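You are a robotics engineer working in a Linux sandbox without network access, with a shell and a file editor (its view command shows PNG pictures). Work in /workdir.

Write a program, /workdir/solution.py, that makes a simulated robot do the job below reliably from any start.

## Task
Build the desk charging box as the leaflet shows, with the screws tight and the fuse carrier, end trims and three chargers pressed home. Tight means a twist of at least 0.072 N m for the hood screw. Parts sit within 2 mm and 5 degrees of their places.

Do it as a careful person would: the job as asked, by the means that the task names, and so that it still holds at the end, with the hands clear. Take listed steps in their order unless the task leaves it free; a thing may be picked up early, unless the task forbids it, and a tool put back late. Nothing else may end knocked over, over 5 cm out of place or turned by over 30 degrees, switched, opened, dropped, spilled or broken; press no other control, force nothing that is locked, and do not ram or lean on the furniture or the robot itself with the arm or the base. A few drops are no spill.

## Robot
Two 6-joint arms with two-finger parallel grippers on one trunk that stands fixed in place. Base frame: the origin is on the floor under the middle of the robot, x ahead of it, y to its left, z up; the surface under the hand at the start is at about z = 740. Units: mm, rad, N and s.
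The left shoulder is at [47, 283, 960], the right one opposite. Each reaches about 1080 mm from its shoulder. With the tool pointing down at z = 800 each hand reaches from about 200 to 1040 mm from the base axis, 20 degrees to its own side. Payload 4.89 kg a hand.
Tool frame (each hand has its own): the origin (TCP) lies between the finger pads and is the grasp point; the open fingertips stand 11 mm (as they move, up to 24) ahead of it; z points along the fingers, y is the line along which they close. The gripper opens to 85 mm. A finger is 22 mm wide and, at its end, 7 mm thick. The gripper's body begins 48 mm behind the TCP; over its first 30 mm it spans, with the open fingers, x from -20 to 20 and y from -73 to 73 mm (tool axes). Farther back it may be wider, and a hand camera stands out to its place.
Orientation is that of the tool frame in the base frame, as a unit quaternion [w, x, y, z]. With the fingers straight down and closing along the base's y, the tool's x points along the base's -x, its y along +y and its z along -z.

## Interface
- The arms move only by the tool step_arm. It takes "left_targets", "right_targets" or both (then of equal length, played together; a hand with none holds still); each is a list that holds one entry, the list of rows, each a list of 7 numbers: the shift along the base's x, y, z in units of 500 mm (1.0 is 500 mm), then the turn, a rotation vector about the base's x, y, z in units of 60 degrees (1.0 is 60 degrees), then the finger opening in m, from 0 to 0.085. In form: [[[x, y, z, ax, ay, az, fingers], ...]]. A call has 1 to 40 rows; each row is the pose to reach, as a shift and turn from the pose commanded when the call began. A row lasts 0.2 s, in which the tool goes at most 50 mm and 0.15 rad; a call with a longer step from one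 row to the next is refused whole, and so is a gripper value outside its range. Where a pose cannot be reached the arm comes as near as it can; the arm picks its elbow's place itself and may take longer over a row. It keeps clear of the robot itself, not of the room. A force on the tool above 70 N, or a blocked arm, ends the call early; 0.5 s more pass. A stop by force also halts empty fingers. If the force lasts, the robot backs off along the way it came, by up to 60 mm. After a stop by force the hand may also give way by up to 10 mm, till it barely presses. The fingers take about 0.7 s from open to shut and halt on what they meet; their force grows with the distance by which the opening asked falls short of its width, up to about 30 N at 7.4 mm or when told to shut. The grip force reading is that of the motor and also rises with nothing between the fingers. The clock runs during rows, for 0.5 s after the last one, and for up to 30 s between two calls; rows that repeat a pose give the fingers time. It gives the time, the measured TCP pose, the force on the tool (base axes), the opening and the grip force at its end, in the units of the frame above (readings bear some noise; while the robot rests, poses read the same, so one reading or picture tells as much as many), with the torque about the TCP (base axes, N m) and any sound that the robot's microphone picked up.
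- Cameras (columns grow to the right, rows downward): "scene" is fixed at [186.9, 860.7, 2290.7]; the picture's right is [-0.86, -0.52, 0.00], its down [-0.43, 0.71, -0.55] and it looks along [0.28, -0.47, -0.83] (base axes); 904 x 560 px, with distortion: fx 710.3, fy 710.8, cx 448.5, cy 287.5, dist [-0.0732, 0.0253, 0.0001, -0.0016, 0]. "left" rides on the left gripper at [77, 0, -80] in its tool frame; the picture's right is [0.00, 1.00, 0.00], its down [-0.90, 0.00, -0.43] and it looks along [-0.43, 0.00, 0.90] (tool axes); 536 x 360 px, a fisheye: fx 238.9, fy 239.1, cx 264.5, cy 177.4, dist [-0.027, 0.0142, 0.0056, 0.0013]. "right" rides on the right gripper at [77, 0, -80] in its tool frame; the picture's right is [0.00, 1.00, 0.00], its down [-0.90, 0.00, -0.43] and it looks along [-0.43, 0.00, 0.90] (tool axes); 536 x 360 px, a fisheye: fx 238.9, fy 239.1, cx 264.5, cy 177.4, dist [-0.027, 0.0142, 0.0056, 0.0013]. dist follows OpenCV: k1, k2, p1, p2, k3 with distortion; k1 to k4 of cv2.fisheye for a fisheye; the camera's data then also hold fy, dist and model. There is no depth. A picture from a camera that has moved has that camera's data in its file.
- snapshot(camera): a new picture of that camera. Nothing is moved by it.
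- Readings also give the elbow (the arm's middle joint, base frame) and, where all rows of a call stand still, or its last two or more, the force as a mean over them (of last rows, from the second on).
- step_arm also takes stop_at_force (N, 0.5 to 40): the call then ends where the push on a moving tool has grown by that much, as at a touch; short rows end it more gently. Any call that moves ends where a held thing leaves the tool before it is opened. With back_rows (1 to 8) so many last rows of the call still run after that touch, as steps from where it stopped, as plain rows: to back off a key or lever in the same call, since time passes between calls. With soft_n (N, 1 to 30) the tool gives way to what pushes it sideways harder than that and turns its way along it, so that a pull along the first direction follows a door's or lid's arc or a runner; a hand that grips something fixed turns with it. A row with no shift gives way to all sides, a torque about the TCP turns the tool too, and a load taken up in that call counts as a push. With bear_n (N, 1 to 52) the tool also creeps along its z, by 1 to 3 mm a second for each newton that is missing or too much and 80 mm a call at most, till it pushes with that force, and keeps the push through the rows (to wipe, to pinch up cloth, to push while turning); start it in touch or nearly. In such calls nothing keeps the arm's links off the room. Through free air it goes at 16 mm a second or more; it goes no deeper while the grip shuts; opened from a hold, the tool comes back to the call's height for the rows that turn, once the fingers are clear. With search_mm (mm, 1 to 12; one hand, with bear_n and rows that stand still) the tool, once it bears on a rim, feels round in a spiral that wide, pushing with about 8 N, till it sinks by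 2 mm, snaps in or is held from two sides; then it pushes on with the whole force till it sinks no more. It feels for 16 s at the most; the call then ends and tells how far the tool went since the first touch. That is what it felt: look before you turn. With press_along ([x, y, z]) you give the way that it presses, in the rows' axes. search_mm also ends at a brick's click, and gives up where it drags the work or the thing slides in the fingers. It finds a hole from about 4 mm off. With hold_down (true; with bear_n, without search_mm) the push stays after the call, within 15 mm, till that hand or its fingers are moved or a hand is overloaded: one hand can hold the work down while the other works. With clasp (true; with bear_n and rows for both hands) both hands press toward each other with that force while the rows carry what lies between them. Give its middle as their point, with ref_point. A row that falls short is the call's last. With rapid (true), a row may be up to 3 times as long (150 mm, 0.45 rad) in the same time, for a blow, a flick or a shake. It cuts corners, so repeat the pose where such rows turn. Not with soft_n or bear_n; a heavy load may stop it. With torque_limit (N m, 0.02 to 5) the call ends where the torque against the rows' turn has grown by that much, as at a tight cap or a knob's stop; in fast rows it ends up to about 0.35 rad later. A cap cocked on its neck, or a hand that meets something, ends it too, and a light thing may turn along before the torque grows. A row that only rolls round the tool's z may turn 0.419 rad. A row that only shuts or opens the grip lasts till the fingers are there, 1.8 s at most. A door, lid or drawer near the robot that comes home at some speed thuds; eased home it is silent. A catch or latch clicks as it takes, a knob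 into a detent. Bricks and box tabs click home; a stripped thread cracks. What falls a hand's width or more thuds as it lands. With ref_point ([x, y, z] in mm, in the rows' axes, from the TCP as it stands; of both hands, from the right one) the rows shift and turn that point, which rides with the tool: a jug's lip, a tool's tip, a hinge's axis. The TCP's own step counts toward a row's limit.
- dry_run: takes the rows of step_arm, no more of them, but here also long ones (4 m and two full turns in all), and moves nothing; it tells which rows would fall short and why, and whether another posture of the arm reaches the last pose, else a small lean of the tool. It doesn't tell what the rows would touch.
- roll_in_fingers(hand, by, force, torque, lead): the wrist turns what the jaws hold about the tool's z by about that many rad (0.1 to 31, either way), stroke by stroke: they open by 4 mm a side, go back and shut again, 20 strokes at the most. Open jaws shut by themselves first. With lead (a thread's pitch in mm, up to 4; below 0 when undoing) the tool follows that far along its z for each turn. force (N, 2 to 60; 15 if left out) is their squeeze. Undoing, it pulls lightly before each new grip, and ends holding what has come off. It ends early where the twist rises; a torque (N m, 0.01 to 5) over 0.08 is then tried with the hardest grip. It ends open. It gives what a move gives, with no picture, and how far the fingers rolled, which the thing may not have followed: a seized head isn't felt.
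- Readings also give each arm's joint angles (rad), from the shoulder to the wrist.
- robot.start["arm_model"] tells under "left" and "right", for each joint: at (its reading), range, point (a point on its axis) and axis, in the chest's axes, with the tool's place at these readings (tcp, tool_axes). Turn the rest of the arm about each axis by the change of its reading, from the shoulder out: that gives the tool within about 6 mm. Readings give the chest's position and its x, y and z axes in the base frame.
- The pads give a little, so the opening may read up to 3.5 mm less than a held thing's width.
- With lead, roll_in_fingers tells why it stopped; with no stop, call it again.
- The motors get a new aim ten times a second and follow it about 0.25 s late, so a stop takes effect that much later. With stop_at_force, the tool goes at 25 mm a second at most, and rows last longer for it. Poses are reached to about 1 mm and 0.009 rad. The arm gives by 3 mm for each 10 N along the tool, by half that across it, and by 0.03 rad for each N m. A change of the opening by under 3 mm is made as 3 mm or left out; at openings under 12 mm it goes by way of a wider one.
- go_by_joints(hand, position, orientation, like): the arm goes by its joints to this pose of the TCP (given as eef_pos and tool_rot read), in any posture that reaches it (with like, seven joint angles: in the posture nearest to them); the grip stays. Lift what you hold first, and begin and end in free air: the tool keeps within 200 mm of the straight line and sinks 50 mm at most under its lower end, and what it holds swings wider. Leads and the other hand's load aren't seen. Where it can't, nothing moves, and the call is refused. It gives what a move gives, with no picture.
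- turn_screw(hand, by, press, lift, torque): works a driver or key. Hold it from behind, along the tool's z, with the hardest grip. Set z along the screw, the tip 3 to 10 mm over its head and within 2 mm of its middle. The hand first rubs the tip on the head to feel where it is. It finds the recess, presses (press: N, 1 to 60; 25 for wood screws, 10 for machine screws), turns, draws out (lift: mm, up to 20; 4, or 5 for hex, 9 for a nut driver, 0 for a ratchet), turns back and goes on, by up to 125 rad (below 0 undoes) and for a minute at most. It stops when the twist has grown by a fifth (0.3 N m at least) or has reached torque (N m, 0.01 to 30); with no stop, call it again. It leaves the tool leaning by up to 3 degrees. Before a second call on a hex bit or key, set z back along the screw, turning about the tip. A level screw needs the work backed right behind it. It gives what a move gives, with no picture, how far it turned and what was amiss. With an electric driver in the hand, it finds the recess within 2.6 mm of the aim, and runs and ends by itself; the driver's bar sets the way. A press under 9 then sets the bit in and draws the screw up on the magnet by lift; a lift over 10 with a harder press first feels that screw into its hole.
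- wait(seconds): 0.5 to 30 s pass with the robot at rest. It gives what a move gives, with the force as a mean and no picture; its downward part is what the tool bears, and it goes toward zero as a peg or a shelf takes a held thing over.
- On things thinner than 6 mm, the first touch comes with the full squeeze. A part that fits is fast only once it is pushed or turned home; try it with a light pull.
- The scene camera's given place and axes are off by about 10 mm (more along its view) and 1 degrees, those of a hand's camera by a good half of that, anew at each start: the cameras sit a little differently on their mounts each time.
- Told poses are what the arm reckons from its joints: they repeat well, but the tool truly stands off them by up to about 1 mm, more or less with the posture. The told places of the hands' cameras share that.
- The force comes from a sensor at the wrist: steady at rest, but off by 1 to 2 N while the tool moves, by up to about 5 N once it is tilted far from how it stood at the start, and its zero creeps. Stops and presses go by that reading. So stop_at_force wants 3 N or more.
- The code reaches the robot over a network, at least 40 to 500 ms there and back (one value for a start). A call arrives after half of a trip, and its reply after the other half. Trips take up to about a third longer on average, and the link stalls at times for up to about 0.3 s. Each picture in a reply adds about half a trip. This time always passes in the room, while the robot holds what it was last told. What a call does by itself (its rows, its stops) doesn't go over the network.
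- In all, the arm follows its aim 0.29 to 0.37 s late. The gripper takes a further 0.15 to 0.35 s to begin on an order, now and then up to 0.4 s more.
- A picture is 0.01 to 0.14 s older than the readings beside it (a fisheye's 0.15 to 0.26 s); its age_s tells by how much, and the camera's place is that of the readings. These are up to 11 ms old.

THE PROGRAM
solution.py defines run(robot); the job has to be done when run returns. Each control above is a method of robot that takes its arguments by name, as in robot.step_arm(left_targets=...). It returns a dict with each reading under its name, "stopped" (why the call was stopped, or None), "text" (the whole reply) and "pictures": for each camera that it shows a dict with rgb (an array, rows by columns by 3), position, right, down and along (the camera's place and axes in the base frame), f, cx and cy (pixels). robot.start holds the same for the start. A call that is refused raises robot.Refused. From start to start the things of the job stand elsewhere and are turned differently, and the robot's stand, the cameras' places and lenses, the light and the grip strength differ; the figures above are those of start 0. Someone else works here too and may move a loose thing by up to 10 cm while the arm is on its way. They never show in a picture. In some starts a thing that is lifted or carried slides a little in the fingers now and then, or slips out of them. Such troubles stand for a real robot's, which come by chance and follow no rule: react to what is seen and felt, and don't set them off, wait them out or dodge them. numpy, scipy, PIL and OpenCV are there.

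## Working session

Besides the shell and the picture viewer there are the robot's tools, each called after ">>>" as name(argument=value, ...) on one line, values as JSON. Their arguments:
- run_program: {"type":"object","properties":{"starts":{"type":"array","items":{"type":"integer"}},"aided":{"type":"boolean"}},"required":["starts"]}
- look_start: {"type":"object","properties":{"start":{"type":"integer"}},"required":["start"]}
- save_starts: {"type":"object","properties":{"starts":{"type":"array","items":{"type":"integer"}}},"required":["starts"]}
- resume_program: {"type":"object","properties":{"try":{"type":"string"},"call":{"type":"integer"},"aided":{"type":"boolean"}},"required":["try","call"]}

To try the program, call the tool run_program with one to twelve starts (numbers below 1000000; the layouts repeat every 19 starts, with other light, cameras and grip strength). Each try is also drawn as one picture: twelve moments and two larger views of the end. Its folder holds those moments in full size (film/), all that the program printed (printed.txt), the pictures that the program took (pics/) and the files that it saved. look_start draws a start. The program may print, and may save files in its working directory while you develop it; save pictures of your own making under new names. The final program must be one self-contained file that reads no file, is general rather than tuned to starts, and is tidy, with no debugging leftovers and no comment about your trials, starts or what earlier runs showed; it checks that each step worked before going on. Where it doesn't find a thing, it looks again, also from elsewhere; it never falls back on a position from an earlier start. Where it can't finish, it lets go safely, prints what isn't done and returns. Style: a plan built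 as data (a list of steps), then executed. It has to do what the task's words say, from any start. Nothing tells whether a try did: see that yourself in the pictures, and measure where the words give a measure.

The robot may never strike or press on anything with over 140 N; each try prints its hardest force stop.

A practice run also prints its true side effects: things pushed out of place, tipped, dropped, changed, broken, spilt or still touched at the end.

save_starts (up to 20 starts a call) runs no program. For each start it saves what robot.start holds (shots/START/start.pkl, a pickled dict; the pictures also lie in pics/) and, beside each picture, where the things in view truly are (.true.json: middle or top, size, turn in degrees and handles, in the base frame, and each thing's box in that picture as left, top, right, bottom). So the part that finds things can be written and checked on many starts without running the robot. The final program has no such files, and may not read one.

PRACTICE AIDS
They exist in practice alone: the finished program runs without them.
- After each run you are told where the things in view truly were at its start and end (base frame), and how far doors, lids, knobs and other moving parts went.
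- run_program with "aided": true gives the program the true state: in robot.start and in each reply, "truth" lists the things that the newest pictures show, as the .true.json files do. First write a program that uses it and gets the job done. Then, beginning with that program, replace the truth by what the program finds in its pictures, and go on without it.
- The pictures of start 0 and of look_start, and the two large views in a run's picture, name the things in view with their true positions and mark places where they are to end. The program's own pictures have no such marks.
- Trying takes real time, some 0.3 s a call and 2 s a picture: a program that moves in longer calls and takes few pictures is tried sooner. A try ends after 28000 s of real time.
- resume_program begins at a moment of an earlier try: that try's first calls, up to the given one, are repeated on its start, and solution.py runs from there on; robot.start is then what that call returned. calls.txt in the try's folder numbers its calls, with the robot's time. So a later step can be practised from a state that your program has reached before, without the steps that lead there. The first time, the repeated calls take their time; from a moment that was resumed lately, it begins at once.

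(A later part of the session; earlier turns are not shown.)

```bash
cd /workdir; cat src/a_geometry.py src/b_shape.py src/c_parts.py
```

```text
"""Builds the desk charging box with two arms and their hand cameras.

Lengths are in mm, forces in N, and poses are 4 x 4 matrices in the base frame unless a name says otherwise.
"""
import collections
import contextlib
import functools
import itertools
from dataclasses import dataclass, field

import cv2
import numpy as np
from scipy import ndimage
from scipy.spatial.transform import Rotation

TABLE = 740.0
BOARD = 752.0
X, Y, Z = np.eye(3)


class Trouble(Exception):
    """A step did not work out."""


class NoWay(Trouble):
    """An arm has no clear way to its goal."""


# ---------------------------------------------------------------- geometry

def unit(v):
    v = np.asarray(v, float)
    return v / (np.linalg.norm(v, axis=-1, keepdims=True) + 1e-12)


def pose(rotation=None, position=(0, 0, 0)):
    result = np.eye(4)
    if rotation is not None:
        result[:3, :3] = rotation
    result[:3, 3] = position
    return result


def shift(x=0.0, y=0.0, z=0.0):
    return pose(None, (x, y, z))


def turn(axis, degrees):
    return pose(Rotation.from_rotvec(unit(axis) * np.radians(degrees)).as_matrix())


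def inverse(frame):
    return pose(frame[:3, :3].T, -frame[:3, :3].T @ frame[:3, 3])


def carry(frame, points):
    return np.asarray(points, float) @ frame[:3, :3].T + frame[:3, 3]


def moved(frame, offset):
    return pose(frame[:3, :3], frame[:3, 3] + offset)


def twist(six):
    return pose(Rotation.from_rotvec(six[3:6]).as_matrix(), six[:3])


def rotation_vector(frame):
    return Rotation.from_matrix(frame[:3, :3]).as_rotvec()


def gap(a, b):
    """Distance in mm and angle in degrees between two poses."""
    relative = inverse(a) @ b
    return np.linalg.norm(relative[:3, 3]), np.degrees(np.linalg.norm(rotation_vector(relative)))


def between(a, b, share):
    swing = Rotation.from_rotvec(share * rotation_vector(b @ inverse(a))).as_matrix()
    return pose(swing @ a[:3, :3], a[:3, 3] + share * (b[:3, 3] - a[:3, 3]))


def about(pivot, motion):
    """A motion given in the pivot's frame, as a motion in the base frame."""
    return pivot @ motion @ inverse(pivot)


def heading(frame):
    return np.degrees(np.arctan2(frame[1, 0], frame[0, 0]))


def tilt(frame):
    return np.degrees(np.arccos(np.clip(frame[2, 2], -1, 1)))


def flat(x, y, z, degrees):
    return shift(x, y, z) @ turn(Z, degrees)


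def grid(*axes):
    return np.stack(np.meshgrid(*axes, indexing="ij"), -1)


DOWN = turn(Y, 180)


class Boxes:
    """A set of oriented boxes, used for lines of sight and for clearance."""

    def __init__(self, centres=(), axes=(), halves=()):
        self.centres = np.reshape(centres, (-1, 3)).astype(float)
        self.axes = np.reshape(axes, (-1, 3, 3)).astype(float)
        self.halves = np.reshape(halves, (-1, 3)).astype(float)

    @classmethod
    def spanning(cls, spans):
        spans = np.array([span[:6] for span in spans], float).reshape(-1, 3, 2)
        return cls(spans.mean(2), np.tile(np.eye(3), (len(spans), 1, 1)), abs(spans[..., 1] - spans[..., 0]) / 2)

    @classmethod
    def union(cls, sets):
        sets = [cls(), *sets]
        return cls(*(np.concatenate([getattr(s, name) for s in sets]) for name in ("centres", "axes", "halves")))

    def __len__(self):
        return len(self.centres)

    def at(self, frame):
        return Boxes(carry(frame, self.centres), frame[:3, :3] @ self.axes, self.halves)

    def grown(self, margin):
        return Boxes(self.centres, self.axes, self.halves + margin)

    def only(self, chosen):
        return Boxes(self.centres[chosen], self.axes[chosen], self.halves[chosen])

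    def corners(self):
        signs = np.array(list(itertools.product((-1, 1), repeat=3)))
        return self.centres[:, None] + np.einsum("bij,bkj->bki", self.axes, signs * self.halves[:, None])

    def bottom(self):
        return (self.centres[:, 2] - (abs(self.axes[:, 2]) * self.halves).sum(1)).min()

    def top(self):
        return self.corners()[..., 2].max()

    def distances(self, points):
        """Signed distance of each point from each box."""
        local = abs(np.einsum("pbi,bij->pbj", np.reshape(points, (-1, 1, 3)) - self.centres, self.axes)) - self.halves
        return np.linalg.norm(np.maximum(local, 0), axis=2) + np.minimum(local.max(2), 0)

    def hide(self, eye, points):
        """Tells for each point whether a box lies between it and the eye."""
        hidden = np.zeros(len(points), bool)
        if not len(self) or not len(points):
            return hidden
        rays = (points - eye).astype(np.float32)
        directions = unit(rays)
        toward = self.centres - eye
        reach, radius = np.linalg.norm(toward, axis=1), np.linalg.norm(self.halves, axis=1)
        grazing = np.where(reach > radius, np.sqrt(np.maximum(reach ** 2 - radius ** 2, 0)), -np.inf)
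        ray, box = np.nonzero(directions @ toward.T >= grazing)
        start = -np.einsum("bi,bij->bj", toward, self.axes)[box]
        step = np.einsum("ni,nij->nj", rays[ray], self.axes[box])
        step = 1 / np.where(abs(step) < 1e-9, 1e-9, step)
        middle, width = -start * step, self.halves[box] * abs(step)
        enter, leave = (middle - width).max(1), (middle + width).min(1)
        hidden[ray[(enter < leave) & (enter < 1) & (leave > 0)]] = True
        return hidden

    def clearance(self, other, enough=30.0):
        """A lower bound on the distance to the other boxes (negative where they overlap), from separating axes."""
        if not len(self) or not len(other):
            return enough
        near = other.distances(self.centres) - np.linalg.norm(self.halves, axis=1)[:, None] < enough
        i, j = np.nonzero(near)
        if not len(i):
            return enough
        a, b = self.axes[i].transpose(0, 2, 1), other.axes[j].transpose(0, 2, 1)
        crossed = np.cross(a[:, :, None], b[:, None]).reshape(-1, 9, 3)
        length = np.linalg.norm(crossed, axis=2, keepdims=True)
        crossed = np.where(length > 0.05, crossed / np.maximum(length, 0.05), a[:, :1])
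        normals = np.concatenate([a, b, crossed], 1)
        apart = abs(normals @ (other.centres[j] - self.centres[i])[..., None])
        apart -= abs(normals @ self.axes[i]) @ self.halves[i][..., None]
        apart -= abs(normals @ other.axes[j]) @ other.halves[j][..., None]
        return min(enough, apart[..., 0].max(1).min())


class Shape:
    """A part's look: coloured boxes, patches painted on them and round holes in faces that look up.

    A box is (x0, x1, y0, y1, z0, z1, colour), followed by the radius of its edges if these are rounded.
    """

    def __init__(self, solids, paints=(), rings=(), twins=(), spacing=1.5, bulk=None):
        self.recipe = solids, paints, rings
        self.boxes = Boxes.spanning(solids)
        corners = self.boxes.corners().reshape(-1, 3)
        self.low, self.high = corners.min(0), corners.max(0)
        self.middle, self.radius = (self.low + self.high) / 2, np.linalg.norm(self.high - self.low) / 2
        self.bulk = self.boxes if bulk is None else Boxes.spanning(bulk)
        self.twins = [np.eye(4), *twins]
        self.spacing = spacing
        self.colours = sorted({item[6] for item in (*solids, *paints)})
        self.items = [(np.sort(np.reshape(item[:6], (3, 2))), 1 + self.colours.index(item[6]), index >= len(solids))
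                      for index, item in enumerate((*solids, *paints))]
        self._trace_edges(rings)
        self._round_edges([solid for solid in solids if len(solid) > 7])
        self._cover_faces(rings)

    @classmethod
    def joined(cls, members):
        """One shape from several, each given with its offset."""
        solids, paints, rings = [], [], []
        for shape, offset in members:
            for pile, items in zip((solids, paints), shape.recipe):
                pile += [(*(np.array(item[:6]) + np.repeat(offset, 2)), *item[6:]) for item in items]
            rings += [(*np.add(ring[:3], offset), ring[3]) for ring in shape.recipe[2]]
        return cls(solids, paints, rings, spacing=2.5)

    def _label(self, points):
        labels = np.zeros(points.shape[:-1], int)
        for span, colour, is_paint in self.items:
            inside = ((points > span[:, 0]) & (points < span[:, 1])).all(-1)
            labels[inside & (labels > 0) if is_paint else inside] = colour
        return labels

    @staticmethod
    def _steps(span, spacing):
        count = max(1, round((span[1] - span[0]) / spacing))
        return span[0] + (np.arange(count) + 0.5) * (span[1] - span[0]) / count

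    def _trace_edges(self, rings):
        points, alongs, outs, marks = [], [], [], []
        for axis in range(3):
            u, v = np.eye(3)[(axis + 1) % 3], np.eye(3)[(axis + 2) % 3]
            around = np.array([u + v, v - u, -u - v, u - v])
            found = np.concatenate([
                grid(*[self._steps(span[k], self.spacing) if k == axis else span[k] for k in range(3)]).reshape(-1, 3)
                for span, _, _ in self.items])
            cell = np.where(np.arange(3) == axis, self.spacing, 0.01)
            found = found[np.unique(np.round(found / cell), axis=0, return_index=True)[1]]
            labels = self._label(found[:, None] + 0.05 * around)
            filled = (labels > 0).sum(1)
            mixed = labels.max(1) != np.where(labels > 0, labels, 99).min(1)
            real = (filled % 2 == 1) | ((filled == 2) & mixed)
            points.append(found[real])
            alongs.append(np.tile(np.eye(3)[axis], (real.sum(), 1)))
            outs.append(unit((labels[real] == 0) @ around))
            marks.append(np.where(mixed, 2.0, np.where(filled == 3, 0.4, 1.0))[real])
        for x, y, z, radius in rings:
            angle = np.linspace(0, 2 * np.pi, 14, endpoint=False)
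            spoke = np.stack([np.cos(angle), np.sin(angle), 0 * angle], 1)
            points.append((x, y, z) + radius * spoke)
            alongs.append(np.cross(Z, spoke))
            outs.append(np.tile(Z, (len(angle), 1)))
            marks.append(np.ones(len(angle)))
        self.points, self.alongs, self.outs, self.marks = map(np.concatenate, (points, alongs, outs, marks))

    def _round_edges(self, solids):
        self.radii = np.zeros(len(self.points))
        for solid in solids:
            box, radius = Boxes.spanning([solid]), solid[7]
            depth = box.halves[0] - abs(self.points - box.centres[0])
            on_edge = ((abs(depth) < 0.01).sum(1) == 2) & (depth > -0.01).all(1)
            self.radii[on_edge] = radius
            self.marks[on_edge & (depth.max(1) < radius)] = 0

    def _cover_faces(self, rings):
        points, normals = [], []
        for (span, _, _), axis, side in itertools.product(self.items, range(3), range(2)):
            found = grid(*[span[k, side:side + 1] if k == axis else self._steps(span[k], 2.5 * self.spacing)
                           for k in range(3)]).reshape(-1, 3)
            points.append(found)
            normals.append(np.tile(np.eye(3)[axis] * (2 * side - 1), (len(found), 1)))
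        points, normals = np.concatenate(points), np.concatenate(normals)
        labels = self._label(points - 0.05 * normals)
        bare = (labels > 0) & (self._label(points + 0.05 * normals) == 0)
        for x, y, z, radius in rings:
            bare &= np.linalg.norm(points - (x, y, z), axis=1) > radius + 1
        self.skin, self.normals, self.tints = points[bare], normals[bare], labels[bare] - 1

    def apart(self, a, b):
        """How far two poses of this shape are apart, as far as can be told."""
        return min((gap(a @ twin, b) for twin in self.twins), key=lambda pair: pair[0] + pair[1])


def finger_reach(opening):
    """How far the fingertips stand ahead of the TCP."""
    return np.sqrt(57.5 ** 2 - (opening / 2 - 5.7) ** 2) - 33.0


def finger_boxes(opening):
    inner, tip = opening / 2, finger_reach(opening)
    spans = []
    for side in (-1, 1):
        spans += [(-11, 11, side * inner, side * (inner + 7.5), tip - 37.5, tip),
                  (-7.5, 7.5, side * (inner + 7.5), side * (inner + 13.6), tip - 42, tip - 8),
                  (-19.5, 19.5, side * inner, side * (inner + 15), tip - 62, tip - 39),
                  (-13.5, 13.5, side * (inner + 15), side * (inner + 32), tip - 62, tip - 44)]
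    return Boxes.spanning(spans)


def gripper_boxes(opening):
    width = max(opening / 2 + 32, 56)
    return Boxes.union([finger_boxes(opening),
                        Boxes.spanning([(-20, 20, -width, width, -90, -48), (-38, 38, -45, 45, -160, -74)])])


def hand_boxes(opening):
    return Boxes.union([gripper_boxes(opening), Boxes.spanning([(38, 96, -20, 20, -116, -72)])])


# ---------------------------------------------------------------- the parts

HALF_TURN = turn(Z, 180)
BAYS = (-70, -18, 34, 86, 138)
POSTS = (-160, 178)
FUSE_BAY = -118.5
FLOOR = 8.0
LANES = {"green": 0.0, "brown": -12.5, "blue": 12.5}
SIDES = (-1, 1)


def patch(x0, x1, y0, y1, z, colour):
    return x0, x1, y0, y1, z - 0.3, z, colour


def foot_shape():
    solids = [(-196, 196, -34, 34, 0, 8, "black", 2), (-195.5, -174.5, -17, 17, 8, 32.5, "black")]
    solids += [(-143, 166, side * 23.7, side * 25, 8, 14.7, "black") for side in SIDES]
    solids += [(x - 1.75, x + 1.75, -23.7, 23.7, 8, 14.7, "black") for x in (-141, -96, 164)]
    solids += [(x + 24.25, x + 27.75, side * near, side * far, 8, 14.7, "black")
               for x in BAYS[:4] for side in SIDES for near, far in ((3.5, 9), (16, 23.7))]
    solids += [(x - 7.8, x + 7.8, -22.8, 22.8, 8, 44, "black") for x in POSTS]
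    return Shape(solids, [patch(14, 54, y - 2.2, y + 2.2, 8, colour) for colour, y in LANES.items()],
                 [(x, 15 * side, 44, 2.7) for x in POSTS for side in SIDES], spacing=2.5,
                 bulk=[*solids[:7], *[(x + 24.25, x + 27.75, -23.7, 23.7, 8, 14.7) for x in BAYS[:4]], *solids[-2:]])


def hood_shape():
    ribs = [-182, -135.5, -119.5, *[x - 9 + 21 * side for x in BAYS for side in SIDES], 182]
    solids = [(x0, x1, -21, 21, 36, 39, "grey") for x0, x1 in zip(ribs[::2], ribs[1::2])]
    for side in SIDES:
        solids += [(-182, 182, side * 26.5, side * 29, 0, 39, "grey"), (-182, 182, side * 21, side * 26.5, 36, 39, "grey"),
                   (side * 179.5, side * 182, -26.5, 26.5, 0, 36, "grey"),
                   (-135.5, -119.5, side * 14.8, side * 21, 36, 39, "grey"),
                   (side * 166, side * 172, -3, 3, 39, 46, "grey", 2.9)]
    return Shape(solids, rings=[(169 * a, 15 * b, 39, 2.8) for a in SIDES for b in SIDES], spacing=2.5,
                 bulk=[(-182, 182, -29, 29, 0, 39), *[solid for solid in solids if len(solid) > 7]])


def module_shape(colour, extras=(), holes=(), twins=()):
    solids = [(-22.4, 22.4, -22.4, 22.4, 20, 36, colour), (-19.7, 19.7, -19.7, 19.7, 36, 41, colour), *extras]
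    solids += [(-22.4, 22.4, side * 19.1, side * 22.4, 0, 20, colour) for side in SIDES]
    return Shape(solids, [patch(*hole, 41, "hole") for hole in holes], twins=twins)


def bar_shape(colour, height):
    return Shape([(-126.5, 126.5, -2.5, 2.5, 0, height, colour)], twins=[HALF_TURN], spacing=3)


def board_shape(half_x, half_y, fixtures=(), twins=()):
    return Shape([(-half_x, half_x, -half_y, half_y, 0, 12, "wood"), *fixtures], twins=twins, spacing=4)


PINS = ((-2.4, 2.4, 7, 15.8), (7.45, 14.75, -12.2, -7.4), (-14.75, -7.45, -12.2, -7.4))
SHAPES = {
    "foot": foot_shape(),
    "hood": hood_shape(),
    "green bar": bar_shape("green", 10),
    "brown bar": bar_shape("brown", 18),
    "blue bar": bar_shape("blue", 18),
    "fuse block": Shape([(-19, 19, -22.5, 22.5, 0, 26, "orange")], [patch(-6.5, 6.5, -13.5, 13.5, 26, "hole")],
                        [(13 * side, y, 26, 2.6) for side in SIDES for y in (-13, 0, 13)], [HALF_TURN]),
    "fuse carrier": Shape([(-6, 6, -13, 13, 0, 29, "red", 2.5)],
                          [(6 * a, 5.7 * a, 5 * b, 11 * b, 1.5, 9, "steel") for a in SIDES for b in SIDES],
                          twins=[HALF_TURN], spacing=1),
    "switch": module_shape("black", [(-8, 8, -13, 13, 41, 45, "red")], twins=[HALF_TURN]),
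    "socket": module_shape("white", holes=PINS),
    "usb": module_shape("blue", holes=[(2.8 * side, 15.1 * side, -2.6, 2.6) for side in SIDES], twins=[HALF_TURN]),
    "trim": Shape([(-11, 11, -28, 28, 0, 12, "black")], twins=[HALF_TURN]),
    "charger": Shape([(-21.5, 21.5, -22, 22, 20, 48, "white", 4),
                      *[(x0 + 0.4, x1 - 0.4, y0 + 0.4, y1 - 0.4, 0 if y0 > 0 else 3, 20, "brass") for x0, x1, y0, y1 in PINS]],
                     [patch(-6.4, 6.4, -14, -8.8, 48, "blue")]),
    "screw": Shape([(-2.1, 2.1, -2.1, 2.1, 0, 12, "brass", 2.05), (-4.3, 4.3, -4.3, 4.3, 12, 16, "brass", 4.25)],
                   rings=[(0, 0, 14, 4.3)], spacing=1),
    "driver": Shape([(-20.9, 20.9, -20.9, 20.9, 117.2, 225.7, "blue", 6.2), (-14, 14, -14, 14, 100, 117.2, "black", 13.9),
                     (-31, -14, -4, 4, 104, 112, "red"), (14, 21, -4, 4, 104, 112, "green"),
                     (-3, 3, -3, 3, 14, 92, "steel", 2.95)],
                    [*[(-13, 13, 20.9 * side, 20.6 * side, 131, 195.2, "black") for side in SIDES],
                     patch(-5.1, 5.1, -1.2, 1.2, 225.7, "white"), patch(-1.2, 1.2, -5.1, 5.1, 225.7, "white")], spacing=2,
                    bulk=[(-21, 21, -21, 21, 117, 226), (-31, 21, -14, 14, 92, 117), (-3, 3, -3, 3, 5, 92)]),
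    "stand": Shape([(-35, 35, -52.5, 52.5, 0, 70, "wood")], rings=[(0, 0, 70, 4)], twins=[HALF_TURN], spacing=2),
    "module board": board_shape(134.5, 99.5, twins=[HALF_TURN]),
    "bar board": board_shape(99, 194.5, [(x + 3.5 * side, x + 7.5 * side, y - 5, y + 5, 12, 28, "wood")
                                       for x in (-82, -46, -10) for y in (-90, 90) for side in SIDES]),
    "tray": board_shape(99.2, 104.5, [(-86, -62, -33, 92, 12, 20, "wood"),
                                  *[(46, 81, y + 17 * side, y + 21 * side, 12, 34, "wood") for y in (-68, 0, 68) for side in SIDES]]),
    "leaflet": Shape([(0, 5, -210, 210, 4, 303, "white")], spacing=4, bulk=[(-2, 60, -213, 213, 0, 308)]),
}
COUNTS = {"socket": 3, "trim": 2, "charger": 3, "screw": 4}
LEAFLET_LEAN = 30.0
BOARDS = ("bar board", "module board", "tray")
PARTS = [kind for kind in SHAPES if kind not in ("foot", "driver", "stand", "leaflet", *BOARDS)]
```

```bash
cd /workdir; cat src/d_camera.py src/e_fit.py
```

```text
# ---------------------------------------------------------------- hand cameras

MOUNT = shift(77, 0, -80) @ turn(Y, -25.47) @ turn(Z, 90)

# Straight pieces of one open finger's outline in the tool frame; the other finger mirrors them.
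FINGER_OUTLINE = np.array([
    ((-10.47, -42.52, 8.56), (-10.98, -42.70, -25.15)), ((6.09, -42.75, 11.10), (-7.25, -42.64, 10.74)),
    ((6.85, -56.18, -24.09), (6.61, -56.26, -10.51)), ((11.64, -71.70, -60.52), (11.57, -74.27, -41.25)),
    ((6.93, -67.37, -33.45), (6.55, -61.84, -31.09)), ((-11.57, -61.55, -43.37), (-12.17, -60.54, -53.89)),
    ((16.73, -35.98, -59.97), (16.34, -40.77, -54.45)), ((9.68, -14.77, -48.42), (9.55, -8.23, -48.36)),
    ((9.72, -6.63, -48.79), (9.63, -2.34, -49.91)), ((11.74, -73.31, -37.34), (11.68, -71.34, -35.29)),
    ((11.67, -69.12, -34.50), (11.72, -65.51, -35.17)), ((11.70, -56.06, -32.46), (11.84, -54.21, -29.66)),
    ((-11.05, -43.12, -26.33), (-10.74, -45.39, -26.49)), ((6.81, -56.18, -1.98), (7.11, -54.70, 2.39))])


def sample(image, pixels):
    pixels = np.asarray(pixels, np.float32)
    count = pixels.size // 2
    padded = np.resize(pixels.reshape(-1, 2), (count // 1024 + 1, 1024, 2))
    values = cv2.remap(image, padded, None, cv2.INTER_LINEAR, borderMode=cv2.BORDER_REPLICATE)
    return values.reshape(-1, *image.shape[2:])[:count].reshape(*pixels.shape[:-1], *image.shape[2:])


class Lens:
    """The fisheye model."""

    def __init__(self, picture):
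        self.focal = np.array([picture["f"], picture["fy"]])
        self.centre = np.array([picture["cx"], picture["cy"]])
        self.terms = np.array(picture["dist"], float)
        self.size = np.array(picture["rgb"].shape[1::-1])

    def _stretch(self, angle):
        square = angle * angle
        k = self.terms
        return 1 + square * (k[0] + square * (k[1] + square * (k[2] + square * k[3])))

    def project(self, points):
        radius = np.hypot(points[..., 0], points[..., 1]) + 1e-9
        angle = np.arctan2(radius, points[..., 2])
        return points[..., :2] * (angle * self._stretch(angle) / radius)[..., None] * self.focal + self.centre

    def rays(self, pixels):
        plane = (np.asarray(pixels, float) - self.centre) / self.focal
        radius = np.hypot(plane[..., 0], plane[..., 1]) + 1e-9
        angle = radius
        for _ in range(6):
            angle = radius / self._stretch(angle)
        return np.concatenate([plane * (np.sin(angle) / radius)[..., None], np.cos(angle)[..., None]], -1)

    def covers(self, pixels, margin=3):
        inside = ((pixels > margin) & (pixels < self.size - 1 - margin)).all(-1)
        return inside & (np.linalg.norm(pixels - self.centre, axis=-1) < self.centre[0] - margin)

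    def line(self, points, alongs):
        """Pixels of edge points, the edge's unit normals there, and the pixels that 1 mm of it covers."""
        pixels = self.project(points)
        step = (self.project(points + 0.1 * alongs) - pixels) * 10
        length = np.linalg.norm(step, axis=-1) + 1e-9
        return pixels, np.stack([step[..., 1], -step[..., 0]], -1) / length[..., None], length

    def slope(self, points, normals):
        """How the pixel moves along each normal when the point moves."""
        pixels = self.project(points)
        return np.stack([((self.project(points + 0.01 * axis) - pixels) * normals).sum(-1) * 100
                         for axis in np.eye(3)], -1)


def profiles(image, pixels, normals, reach):
    """The picture's values and their slope along short lines across edges, in steps of half a pixel."""
    offsets = np.arange(-reach - 2, reach + 2.1, 0.5)
    line = pixels[:, None] + normals[:, None] * offsets[:, None]
    beside = normals[:, None, ::-1] * (1.0, -1.0)
    values = (sample(image, line - beside) + sample(image, line) + sample(image, line + beside)) / 3
    slope = ndimage.gaussian_filter1d(values, 1.3, axis=1, order=1, truncate=3) * 2
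    return offsets[3:-3], values[:, 3:-3], slope[:, 3:-3]


def peaks(offsets, strength):
    """Sub-pixel places of the local maxima in each row, with their heights (0 where there is none)."""
    before, here, after = strength[:, :-2], strength[:, 1:-1], strength[:, 2:]
    fine = np.clip((before - after) / (2 * (before - 2 * here + after) - 1e-9), -0.5, 0.5)
    return offsets[1:-1] + 0.5 * fine, np.where((here >= before) & (here > after), here, 0)


def find_mount(pictures):
    """The camera's true pose in the tool frame, from the outline of the open fingers."""
    lens = Lens(pictures[0])
    grey = np.max([picture["rgb"].mean(2) for picture in pictures], axis=0).astype(np.float32)
    counts = np.maximum(2, np.linalg.norm(np.diff(FINGER_OUTLINE, axis=1)[:, 0], axis=1) / 1.5).astype(int)
    points = np.concatenate([np.linspace(a, b, n) for (a, b), n in zip(FINGER_OUTLINE, counts)])
    alongs = np.repeat(unit(FINGER_OUTLINE[:, 1] - FINGER_OUTLINE[:, 0]), counts, axis=0)
    points, alongs = np.r_[points, points * (1, -1, 1)], np.r_[alongs, alongs * (-1, 1, -1)]
    points, alongs = carry(inverse(MOUNT), points), alongs @ MOUNT[:3, :3]
    slopes = np.dstack(np.gradient(cv2.GaussianBlur(grey, (0, 0), 2.5))[::-1])
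    trials = grid(np.arange(-18, 18.1, 1.5), np.arange(-18, 18.1, 1.5), np.arange(-24, 24.1, 2)).reshape(-1, 3)
    pixels = lens.project(points[::3] - trials[:, None])
    normals = lens.line(points[::3], alongs[::3])[1]
    votes = np.clip((sample(slopes, pixels) * normals).sum(2), -8, 8) * lens.covers(pixels)
    error, swell = shift(*trials[votes.sum(1).argmax()]), 0.0
    for reach in (6, 5, 4, 3, 2, 2, 2, 2):
        seen = carry(inverse(error), points)
        pixels, normals, _ = lens.line(seen, alongs @ error[:3, :3])
        offsets, _, slope = profiles(grey, pixels, normals, reach)
        places, heights = peaks(offsets, slope)
        miss = places[np.arange(len(places)), heights.argmax(1)] - swell
        weight = (heights.max(1) > 4) * lens.covers(pixels) / (1 + (miss * 5 / reach) ** 2)
        pull = lens.slope(seen, normals)
        rows = np.c_[-pull, -np.cross(seen, pull), np.ones(len(pull))]
        stiffness = np.diag([0, 0, 0, 100, 100, 100, 0.1])
        state = np.r_[np.zeros(3), rotation_vector(error), swell]
        step = np.linalg.solve(rows.T @ (rows * weight[:, None]) + stiffness + 1e-6 * np.eye(7),
                               rows.T @ (weight * miss) - stiffness @ state)
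        error, swell = error @ twist(step), swell + step[6]
    if np.mean(weight > 0.4) < 0.45:
        raise Trouble("the fingers' outline is not clear in the hand camera")
    return MOUNT @ error


# ---------------------------------------------------------------- fitting shapes to pictures

# Ranges of log(red / green), log(green / blue) and brightness, with the table's grey as the unit.
COLOURS = {
    "black": ((-0.09, 0.22), (-0.11, 0.35), (0.0, 0.55)),
    "hole": ((-2.0, 2.0), (-2.0, 2.0), (0.0, 0.55)),
    "blue": ((-1.5, -0.12), (-1.2, -0.30), (0.25, 2.5)),
    "green": ((-1.5, -0.10), (0.35, 1.2), (0.3, 2.5)),
    "brown": ((0.30, 0.60), (0.12, 0.60), (0.3, 1.05)),
    "orange": ((0.52, 1.6), (0.36, 2.0), (0.3, 2.5)),
    "red": ((0.55, 2.0), (-0.15, 0.2), (0.3, 2.5)),
    "grey": ((-0.03, 0.14), (-0.06, 0.19), (0.45, 1.25)),
    "white": ((-0.02, 0.11), (-0.02, 0.15), (0.65, 3.0)),
    "steel": ((-0.05, 0.35), (-0.06, 0.2), (0.35, 2.0)),
    "brass": ((0.12, 0.6), (0.55, 2.5), (0.15, 2.5)),
    "wood": ((0.12, 0.25), (0.22, 0.45), (0.4, 1.5)),
}


def likeness(colours, name):
    """From 0 to 1, how well each colour fits the named one."""
    logs = np.log(colours + 0.04)
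    features = logs[..., 0] - logs[..., 1], logs[..., 1] - logs[..., 2], colours.max(-1)
    excess = sum((np.maximum(0, np.maximum(low - value, value - high)) / soft) ** 2
                 for value, (low, high), soft in zip(features, COLOURS[name], (0.06, 0.07, 0.13)))
    return np.exp(-excess)


class View:
    """One picture of a hand camera, with where it was taken from and what of the robot stood in it."""

    def __init__(self, picture, tool, mount, white, screens):
        self.lens = Lens(picture)
        self.tool = tool
        self.camera = tool @ mount
        self.eye = self.camera[:3, 3]
        self.into = inverse(self.camera)
        self.image = picture["rgb"].astype(np.float32)
        self.white = np.asarray(white, np.float32)
        self.screens = screens

    def project(self, points):
        return self.lens.project(carry(self.into, points))

    def rays(self, pixels):
        return self.lens.rays(pixels) @ self.camera[:3, :3].T

    def sees(self, points, others=None):
        seen = self.lens.covers(self.project(points))
        for boxes in (self.screens, others):
            if boxes is not None:
                seen[seen] = ~boxes.hide(self.eye, points[seen])
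        return seen

    def colours(self, points):
        """Colours at these points, scaled so that the table reads (1, 1, 1)."""
        return sample(self.image, self.project(points)) / self.white


class Edges:
    """The edge points of a placed shape that one view shows, in the shape's frame."""

    def __init__(self, shape, place, view, others=None, stride=1):
        eye = carry(inverse(place), view.eye)
        points, alongs, outs, radii, marks = (
            values[::stride] for values in (shape.points, shape.alongs, shape.outs, shape.radii, shape.marks))
        lifted = points + 0.25 * outs
        seen = marks > 0
        if radii.any():
            core = points - outs * (radii * np.sqrt(2))[:, None]
            sideways = unit(np.cross(alongs, core - eye))
            facing = (sideways * outs).sum(1)
            points = core + sideways * (np.sign(facing) * radii)[:, None]
            seen &= (radii == 0) | (abs(facing) > 0.7)
        seen[seen] = view.sees(carry(place, lifted[seen]), others)
        seen[seen] = ~shape.boxes.hide(eye, lifted[seen])
        self.view, self.points = view, points[seen]
        relative = view.into @ place
        self.pixels, self.normals, length = view.lens.line(carry(relative, self.points), alongs[seen] @ relative[:3, :3].T)
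        self.weight = np.minimum(1, length * shape.spacing * stride / 2) * marks[seen]

    def match(self, reach):
        """Finds the picture's edges nearby: their offsets in pixels and how clear they are."""
        offsets, values, slope = profiles(self.view.image, self.pixels, self.normals, reach)
        self.places, heights = peaks(offsets, np.linalg.norm(slope, axis=2))
        contrast = heights / (1.2 + 0.012 * values[:, 1:-1].mean(2))
        self.quality = contrast ** 2 / (contrast ** 2 + 4)
        return self


def matched_edges(shape, place, views, others, reach, stride=1):
    every = [Edges(shape, place, view, others, stride) for view in views]
    return [edges.match(reach) for edges in every if len(edges.points) > 2]


FREE = (20, 20, 20, 0.5, 0.5, 0.5)
LYING = (20, 20, 0.02, 1e-4, 1e-4, 0.5)


def refine(shape, place, views, others=None, slack=FREE, axes=None, reaches=(5, 3, 2, 1.5), stride=1):
    """Moves the shape onto the pictures' edges. slack tells how freely, along and about the given axes."""
    first = place
    axes = np.eye(3) if axes is None else axes[:3, :3]
    stiffness = np.diag(1 / np.square(slack)) * 2
    for reach in reaches:
        data = matched_edges(shape, place, views, others, reach, stride)
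        if not data:
            break
        for spread in (0.6 * reach, 0.4 * reach, 0.3 * reach):
            pivot = pose(axes, carry(place, shape.middle))
            drift = inverse(pivot) @ place @ inverse(first) @ pivot
            system, target = stiffness.copy(), -stiffness @ np.r_[drift[:3, 3], rotation_vector(drift)]
            for edges in data:
                view, normals, weight = edges.view, edges.normals, edges.weight
                points = carry(place, edges.points)
                seen = carry(view.into, points)
                misses = edges.places - ((view.lens.project(seen) - edges.pixels) * normals).sum(1)[:, None]
                trust = edges.quality / (1 + (misses / spread) ** 2) ** 2
                best = (np.arange(len(trust)), trust.argmax(1))
                pull = view.lens.slope(seen, normals) @ view.into[:3, :3] @ axes
                rows = np.c_[pull, np.cross((points - pivot[:3, 3]) @ axes, pull)]
                system += rows.T @ (rows * (weight * trust[best])[:, None])
                target += rows.T @ (weight * trust[best] * misses[best])
            place = pivot @ twist(np.linalg.solve(system, target)) @ inverse(pivot) @ place
    return place


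def edge_support(shape, place, views, others=None):
    """The share of the shape's visible edges that the pictures show, and how much edge was in sight."""
    found = total = 0.0
    for edges in matched_edges(shape, place, views, others, 2):
        found += edges.weight @ (edges.quality * np.exp(-(edges.places / 1.2) ** 2)).max(1)
        total += edges.weight.sum()
    return found / (total + 5), total


def facing_skin(shape, place, view, others=None):
    eye = carry(inverse(place), view.eye)
    lifted = shape.skin + 0.25 * shape.normals
    seen = (unit(eye - shape.skin) * shape.normals).sum(1) > 0.2
    seen[seen] = view.sees(carry(place, lifted[seen]), others)
    seen[seen] = ~shape.boxes.hide(eye, lifted[seen])
    return np.flatnonzero(seen)


def colour_support(shape, place, views, others=None):
    """How well the pictures show the shape's colours on its faces; small patches count for more than their size."""
    sums, counts = np.zeros((2, len(shape.colours)))
    for view in views:
        seen = facing_skin(shape, place, view, others)
        colours = view.colours(carry(place, shape.skin[seen]))
        for index, name in enumerate(shape.colours):
            chosen = shape.tints[seen] == index
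            sums[index] += likeness(colours[chosen], name).sum()
            counts[index] += chosen.sum()
    weights = np.sqrt(counts)
    return weights @ (sums / np.maximum(counts, 1)) / (weights.sum() + 0.2)


def support(shape, place, views, others=None):
    return edge_support(shape, place, views, others)[0] * colour_support(shape, place, views, others) ** 0.7


def sphere_points(count):
    height = (np.arange(count) + 0.5) / count
    angle = np.arange(count) * np.pi * (3 - np.sqrt(5))
    return np.stack([np.sqrt(1 - height ** 2) * np.cos(angle), np.sqrt(1 - height ** 2) * np.sin(angle), height], 1)


CUBE_TURNS = Rotation.create_group("O").as_matrix()


class Patch:
    """The piece of a picture round a point, with its edges sorted by direction."""

    def __init__(self, view, point, radius, colours):
        self.view = view
        scale = view.lens.focal[0] / np.linalg.norm(point - view.eye)
        middle, half = view.project(point), 1.25 * (radius + 14) * scale + 4
        self.corner = np.clip(np.round(middle - half), 0, view.lens.size - 8).astype(int)
        far = np.clip(np.round(middle + half), self.corner + 8, view.lens.size).astype(int)
        image = cv2.GaussianBlur(view.image[self.corner[1]:far[1], self.corner[0]:far[0]], (0, 0), 0.8)
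        self.likeness = [likeness(image / view.white, name) for name in colours]
        down, right = np.gradient(image, axis=(0, 1))
        xx, xy, yy = (cv2.GaussianBlur((a * b).sum(2), (0, 0), 1.0) for a, b in ((right, right), (right, down), (down, down)))
        self.angle = np.arctan2(2 * xy, xx - yy) / 2
        contrast = np.hypot(2 * xy, xx - yy) / (1.5 + 0.015 * image.mean(2)) ** 2
        self.strength = contrast / (contrast + 4) * (np.hypot(2 * xy, xx - yy) / (xx + yy + 1e-6)) ** 4
        self.blur = max(1.0, 1.3 * scale)

    def planes(self, point, radius, colour):
        """For edge pixels on or beside the colour: the normal of the plane through eye and edge, and a weight."""
        beside = cv2.dilate(cv2.blur(self.likeness[colour], (3, 3)), np.ones((5, 5)))
        row, column = np.nonzero(self.strength * beside > 0.15)
        pixels, angle = np.c_[column, row] + self.corner, self.angle[row, column]
        rays = self.view.rays(pixels)
        normals = unit(np.cross(rays, self.view.rays(pixels + np.c_[-np.sin(angle), np.cos(angle)])))
        depth = np.linalg.norm(point - self.view.eye)
        aside = np.linalg.norm(np.cross(rays, point - self.view.eye), axis=1)
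        weights = (self.strength * beside)[row, column] * np.exp(-(aside / (radius + 3)) ** 6)
        return normals, weights * self.view.sees(self.view.eye + depth * rays)

    def edge_maps(self):
        bins = np.arange(8) * np.pi / 8
        maps = [self.strength * np.maximum(np.cos(2 * (self.angle - b)), 0) ** 3 for b in bins]
        size = 2 * int(self.blur / 1.5) + 1
        return np.stack([cv2.GaussianBlur(cv2.dilate(m.astype(np.float32), np.ones((size, size))), (0, 0), self.blur / 1.5)
                         for m in maps])

    def look_up(self, maps, layers, pixels):
        spot = np.clip(np.round(pixels - self.corner).astype(int), 0, np.array(maps.shape[:0:-1]) - 1)
        return maps[layers, spot[..., 1], spot[..., 0]]


def displacements(pivot, xs, ys, zs, axis=Z, angles=(0,)):
    """Every shift along the pivot's axes combined with every turn about one of them."""
    moves = np.repeat([turn(axis, angle) for angle in angles], len(xs) * len(ys) * len(zs), axis=0)
    moves[:, :3, 3] = np.tile(grid(xs, ys, zs).reshape(-1, 3), (len(angles), 1))
    return pivot @ moves @ inverse(pivot)


def steps(reach, step):
    return np.arange(-int(reach / step), int(reach / step) + 1) * step


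def hunt(shape, place, views, others, moves, slack, axes=None):
    """Tries the shape displaced in each of these ways and fits the best few. Gives support and pose."""
    lines, length, tints, area = np.zeros(len(moves)), 5.0, np.zeros(len(moves)), 1.0
    for view in views:
        edges, skin = Edges(shape, place, view, others, 2), facing_skin(shape, place, view, others)
        if len(edges.points) < 5 or not len(skin):
            continue
        chosen = slice(None, None, len(edges.points) // 300 + 1)
        skin = skin[np.random.default_rng(0).permutation(len(skin))[:300]]
        points = carry(place, np.r_[edges.points[chosen], shape.skin[skin]])
        nearest = points[np.argsort(np.linalg.norm(points - view.eye, axis=1))[len(points) // 4]]
        piece = Patch(view, nearest, 2 * shape.radius + np.ptp(moves[:, :3, :3] @ nearest + moves[:, :3, 3], axis=0).max(),
                      shape.colours)
        into = (view.into @ moves).astype(np.float32)
        pixels = view.lens.project(points.astype(np.float32) @ into[:, :3, :3].transpose(0, 2, 1) + into[:, None, :3, 3])
        layers = np.round(np.arctan2(*edges.normals[chosen].T[::-1]) * 8 / np.pi).astype(int) % 8
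        weights = np.bincount(shape.tints[skin])[shape.tints[skin]] ** -0.5
        lines += piece.look_up(piece.edge_maps(), layers, pixels[:, :len(layers)]) @ edges.weight[chosen]
        tints += piece.look_up(np.stack(piece.likeness), shape.tints[skin], pixels[:, len(layers):]) @ weights
        length, area = length + edges.weight[chosen].sum(), area + weights.sum()
    trials = []
    for index in np.argsort(-lines * tints)[:40]:
        if len(trials) < 3 and all(max(gap(moves[index] @ place, other)) > 3 for other in trials):
            trials.append(moves[index] @ place)
    trials = [refine(shape, trial, views, others, slack, axes, (3, 2, 1.5)) for trial in [place, *trials]]
    scores = [support(shape, trial, views, others) for trial in trials]
    best = int(np.argmax(np.array(scores) * np.r_[1.02, np.ones(len(scores) - 1)]))
    return scores[best], trials[best]


def dark_spot(place, radius, views, others, reach=3.5):
    """The middle of a round hole near the origin of a pose, in its xy plane; None if it does not show."""
    offsets = steps(reach + radius + 2, 0.2)
    plane = grid(offsets, offsets, [0])[:, :, 0]
    distance = np.linalg.norm(grid(*[steps(radius + 2, 0.2)] * 2), axis=2)
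    disc, ring = (mask.astype(np.float32) for mask in (distance < radius, (distance > radius) & (distance < radius + 2)))
    contrast, count = 0.0, 1e-6
    for view in views:
        points = carry(place, plane.reshape(-1, 3))
        seen = view.sees(points + 0.3 * place[:3, 2], others).reshape(plane.shape[:2]).astype(np.float32)
        light = view.colours(points).mean(1).reshape(seen.shape)
        if seen.mean() > 0.5:
            light = np.minimum(light / np.median(light[seen > 0]), 1) * seen
            inner, outer = (cv2.matchTemplate(light, mask, cv2.TM_CCORR) / (cv2.matchTemplate(seen, mask, cv2.TM_CCORR) + 20)
                            for mask in (disc, ring))
            contrast, count = contrast + outer - inner, count + 1
    if np.max(contrast) / count < 0.35:
        return None
    best = np.array(np.unravel_index(contrast.argmax(), contrast.shape))
    return carry(place, (*(best - (len(contrast) - 1) / 2) * 0.2, 0))


def box_frames(normals, weights, count):
    """The likeliest sets of three square directions for edges that lie in the given planes."""
    normals, weights = normals[weights > 0.05], weights[weights > 0.05]
    stride = len(weights) // 1500 + 1
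    normals, weights = normals[::stride].astype(np.float32), weights[::stride].astype(np.float32)

    def votes(directions):
        return np.exp(-(directions.astype(np.float32) @ normals.T / 0.06) ** 2)

    def polish(frame):
        for _ in range(6):
            along = normals @ frame
            axis = abs(along).argmin(1)
            miss = along[np.arange(len(axis)), axis]
            rows, trust = np.cross(frame.T[axis], normals), weights * np.exp(-(miss / 0.08) ** 2)
            step = np.linalg.solve(rows.T @ (rows * trust[:, None]) + 0.3 * np.eye(3), -rows.T @ (trust * miss))
            frame = Rotation.from_rotvec(step).as_matrix() @ frame
        return frame, votes(frame.T).max(0) @ weights

    directions = sphere_points(2500)
    tally = votes(directions) @ weights
    firsts = [Z]
    while len(firsts) < 7:
        firsts.append(directions[tally.argmax()])
        tally[abs(directions @ firsts[-1]) > np.cos(0.2)] = 0
    found = []
    for first in firsts:
        u = unit(np.cross(first, (0.6, 0.7, 0.1)))
        angles = np.radians(np.arange(0, 180, 2))[:, None]
        circle = np.cos(angles) * u + np.sin(angles) * np.cross(first, u)
        seen = votes(circle)
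        tally = np.maximum(np.maximum(seen[:45], seen[45:]), votes(first[None])) @ weights
        for _ in range(2):
            best = tally.argmax()
            frame = np.column_stack([circle[best], circle[best + 45], first])
            found.append((frame, np.inf) if first is Z else polish(frame))
            tally[np.arange(best - 6, best + 7) % 45] = 0
    frames = []
    for frame, _ in sorted(found, key=lambda item: -item[1]):
        if all(abs(frame.T @ other).max(1).min() < np.cos(0.1) for other in frames):
            frames.append(frame)
    return frames[:count]


def search(shape, point, views, others=None):
    """Finds a compact shape in any attitude near a point. Gives its support and its pose."""
    views = [view for view in views if view.lens.covers(view.project(point), 10)]
    patches = [Patch(view, point, shape.radius + 7, shape.colours) for view in views]
    if not patches:
        return 0.0, shift(*point)
    main = np.bincount(shape.tints).argmax()
    normals, weights = map(np.concatenate, zip(*[p.planes(point, shape.radius, main) for p in patches]))
    offsets = grid(steps(21, 3), steps(21, 3), steps(12, 3)).reshape(-1, 3)
    offsets = offsets[np.linalg.norm(offsets * (1, 1, 1.6), axis=1) < 21.5]
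    prepared = [(p, p.edge_maps(), np.stack(p.likeness), p.view.project(point + offsets) - p.view.project(point))
                for p in patches]
    turns = []
    for cube in CUBE_TURNS:
        if not any(np.allclose(cube @ twin[:3, :3], other) for twin in shape.twins for other in turns):
            turns.append(cube)
    trials = []
    for frame, cube in itertools.product(box_frames(normals, weights, 6), turns):
        place = pose(frame @ cube, point) @ shift(*-shape.middle)
        lines, length, tints, area = 0.0, 5.0, 0.0, 1.0
        for p, edge_maps, colour_maps, moves in prepared:
            edges = Edges(shape, place, p.view, others, 3)
            layers = np.round(np.arctan2(*edges.normals.T[::-1]) * 8 / np.pi).astype(int) % 8
            lines = lines + p.look_up(edge_maps, layers, edges.pixels + moves[:, None]) @ edges.weight
            skin = facing_skin(shape, place, p.view, others)[::3]
            pixels = p.view.project(carry(place, shape.skin[skin]))
            tints = tints + p.look_up(colour_maps, shape.tints[skin], pixels + moves[:, None]).sum(1)
            length, area = length + edges.weight.sum(), area + len(skin)
        score = lines / length * tints / area
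        trials.append((score.max(), moved(place, offsets[score.argmax()])))
    trials.sort(key=lambda trial: -trial[0])
    places = [refine(shape, place, views, others, reaches=(5, 3), stride=2) for _, place in trials[:8]]
    best = max(places, key=lambda place: support(shape, place, views, others))
    return best_attitude(shape, refine(shape, best, views, others, reaches=(3, 2)), turns, views, others)


def best_attitude(shape, place, turns, views, others):
    """Tries the shape the other ways round in the same spot, and keeps the way that fits best; upright wins a tie."""
    def merit(way):
        return support(shape, way, views, others) * (1.04 if tilt(way) < 80 else 1)

    ways = [place @ pose(cube, shape.middle - cube @ shape.middle) for cube in turns]
    ways = [refine(shape, way, views, others, reaches=(4,), stride=2) for way in ways]
    ways = sorted(ways, key=merit)[-3:]
    best = max((refine(shape, way, views, others, reaches=(3, 2, 1.5)) for way in [place, *ways]), key=merit)
    return support(shape, best, views, others), best
```

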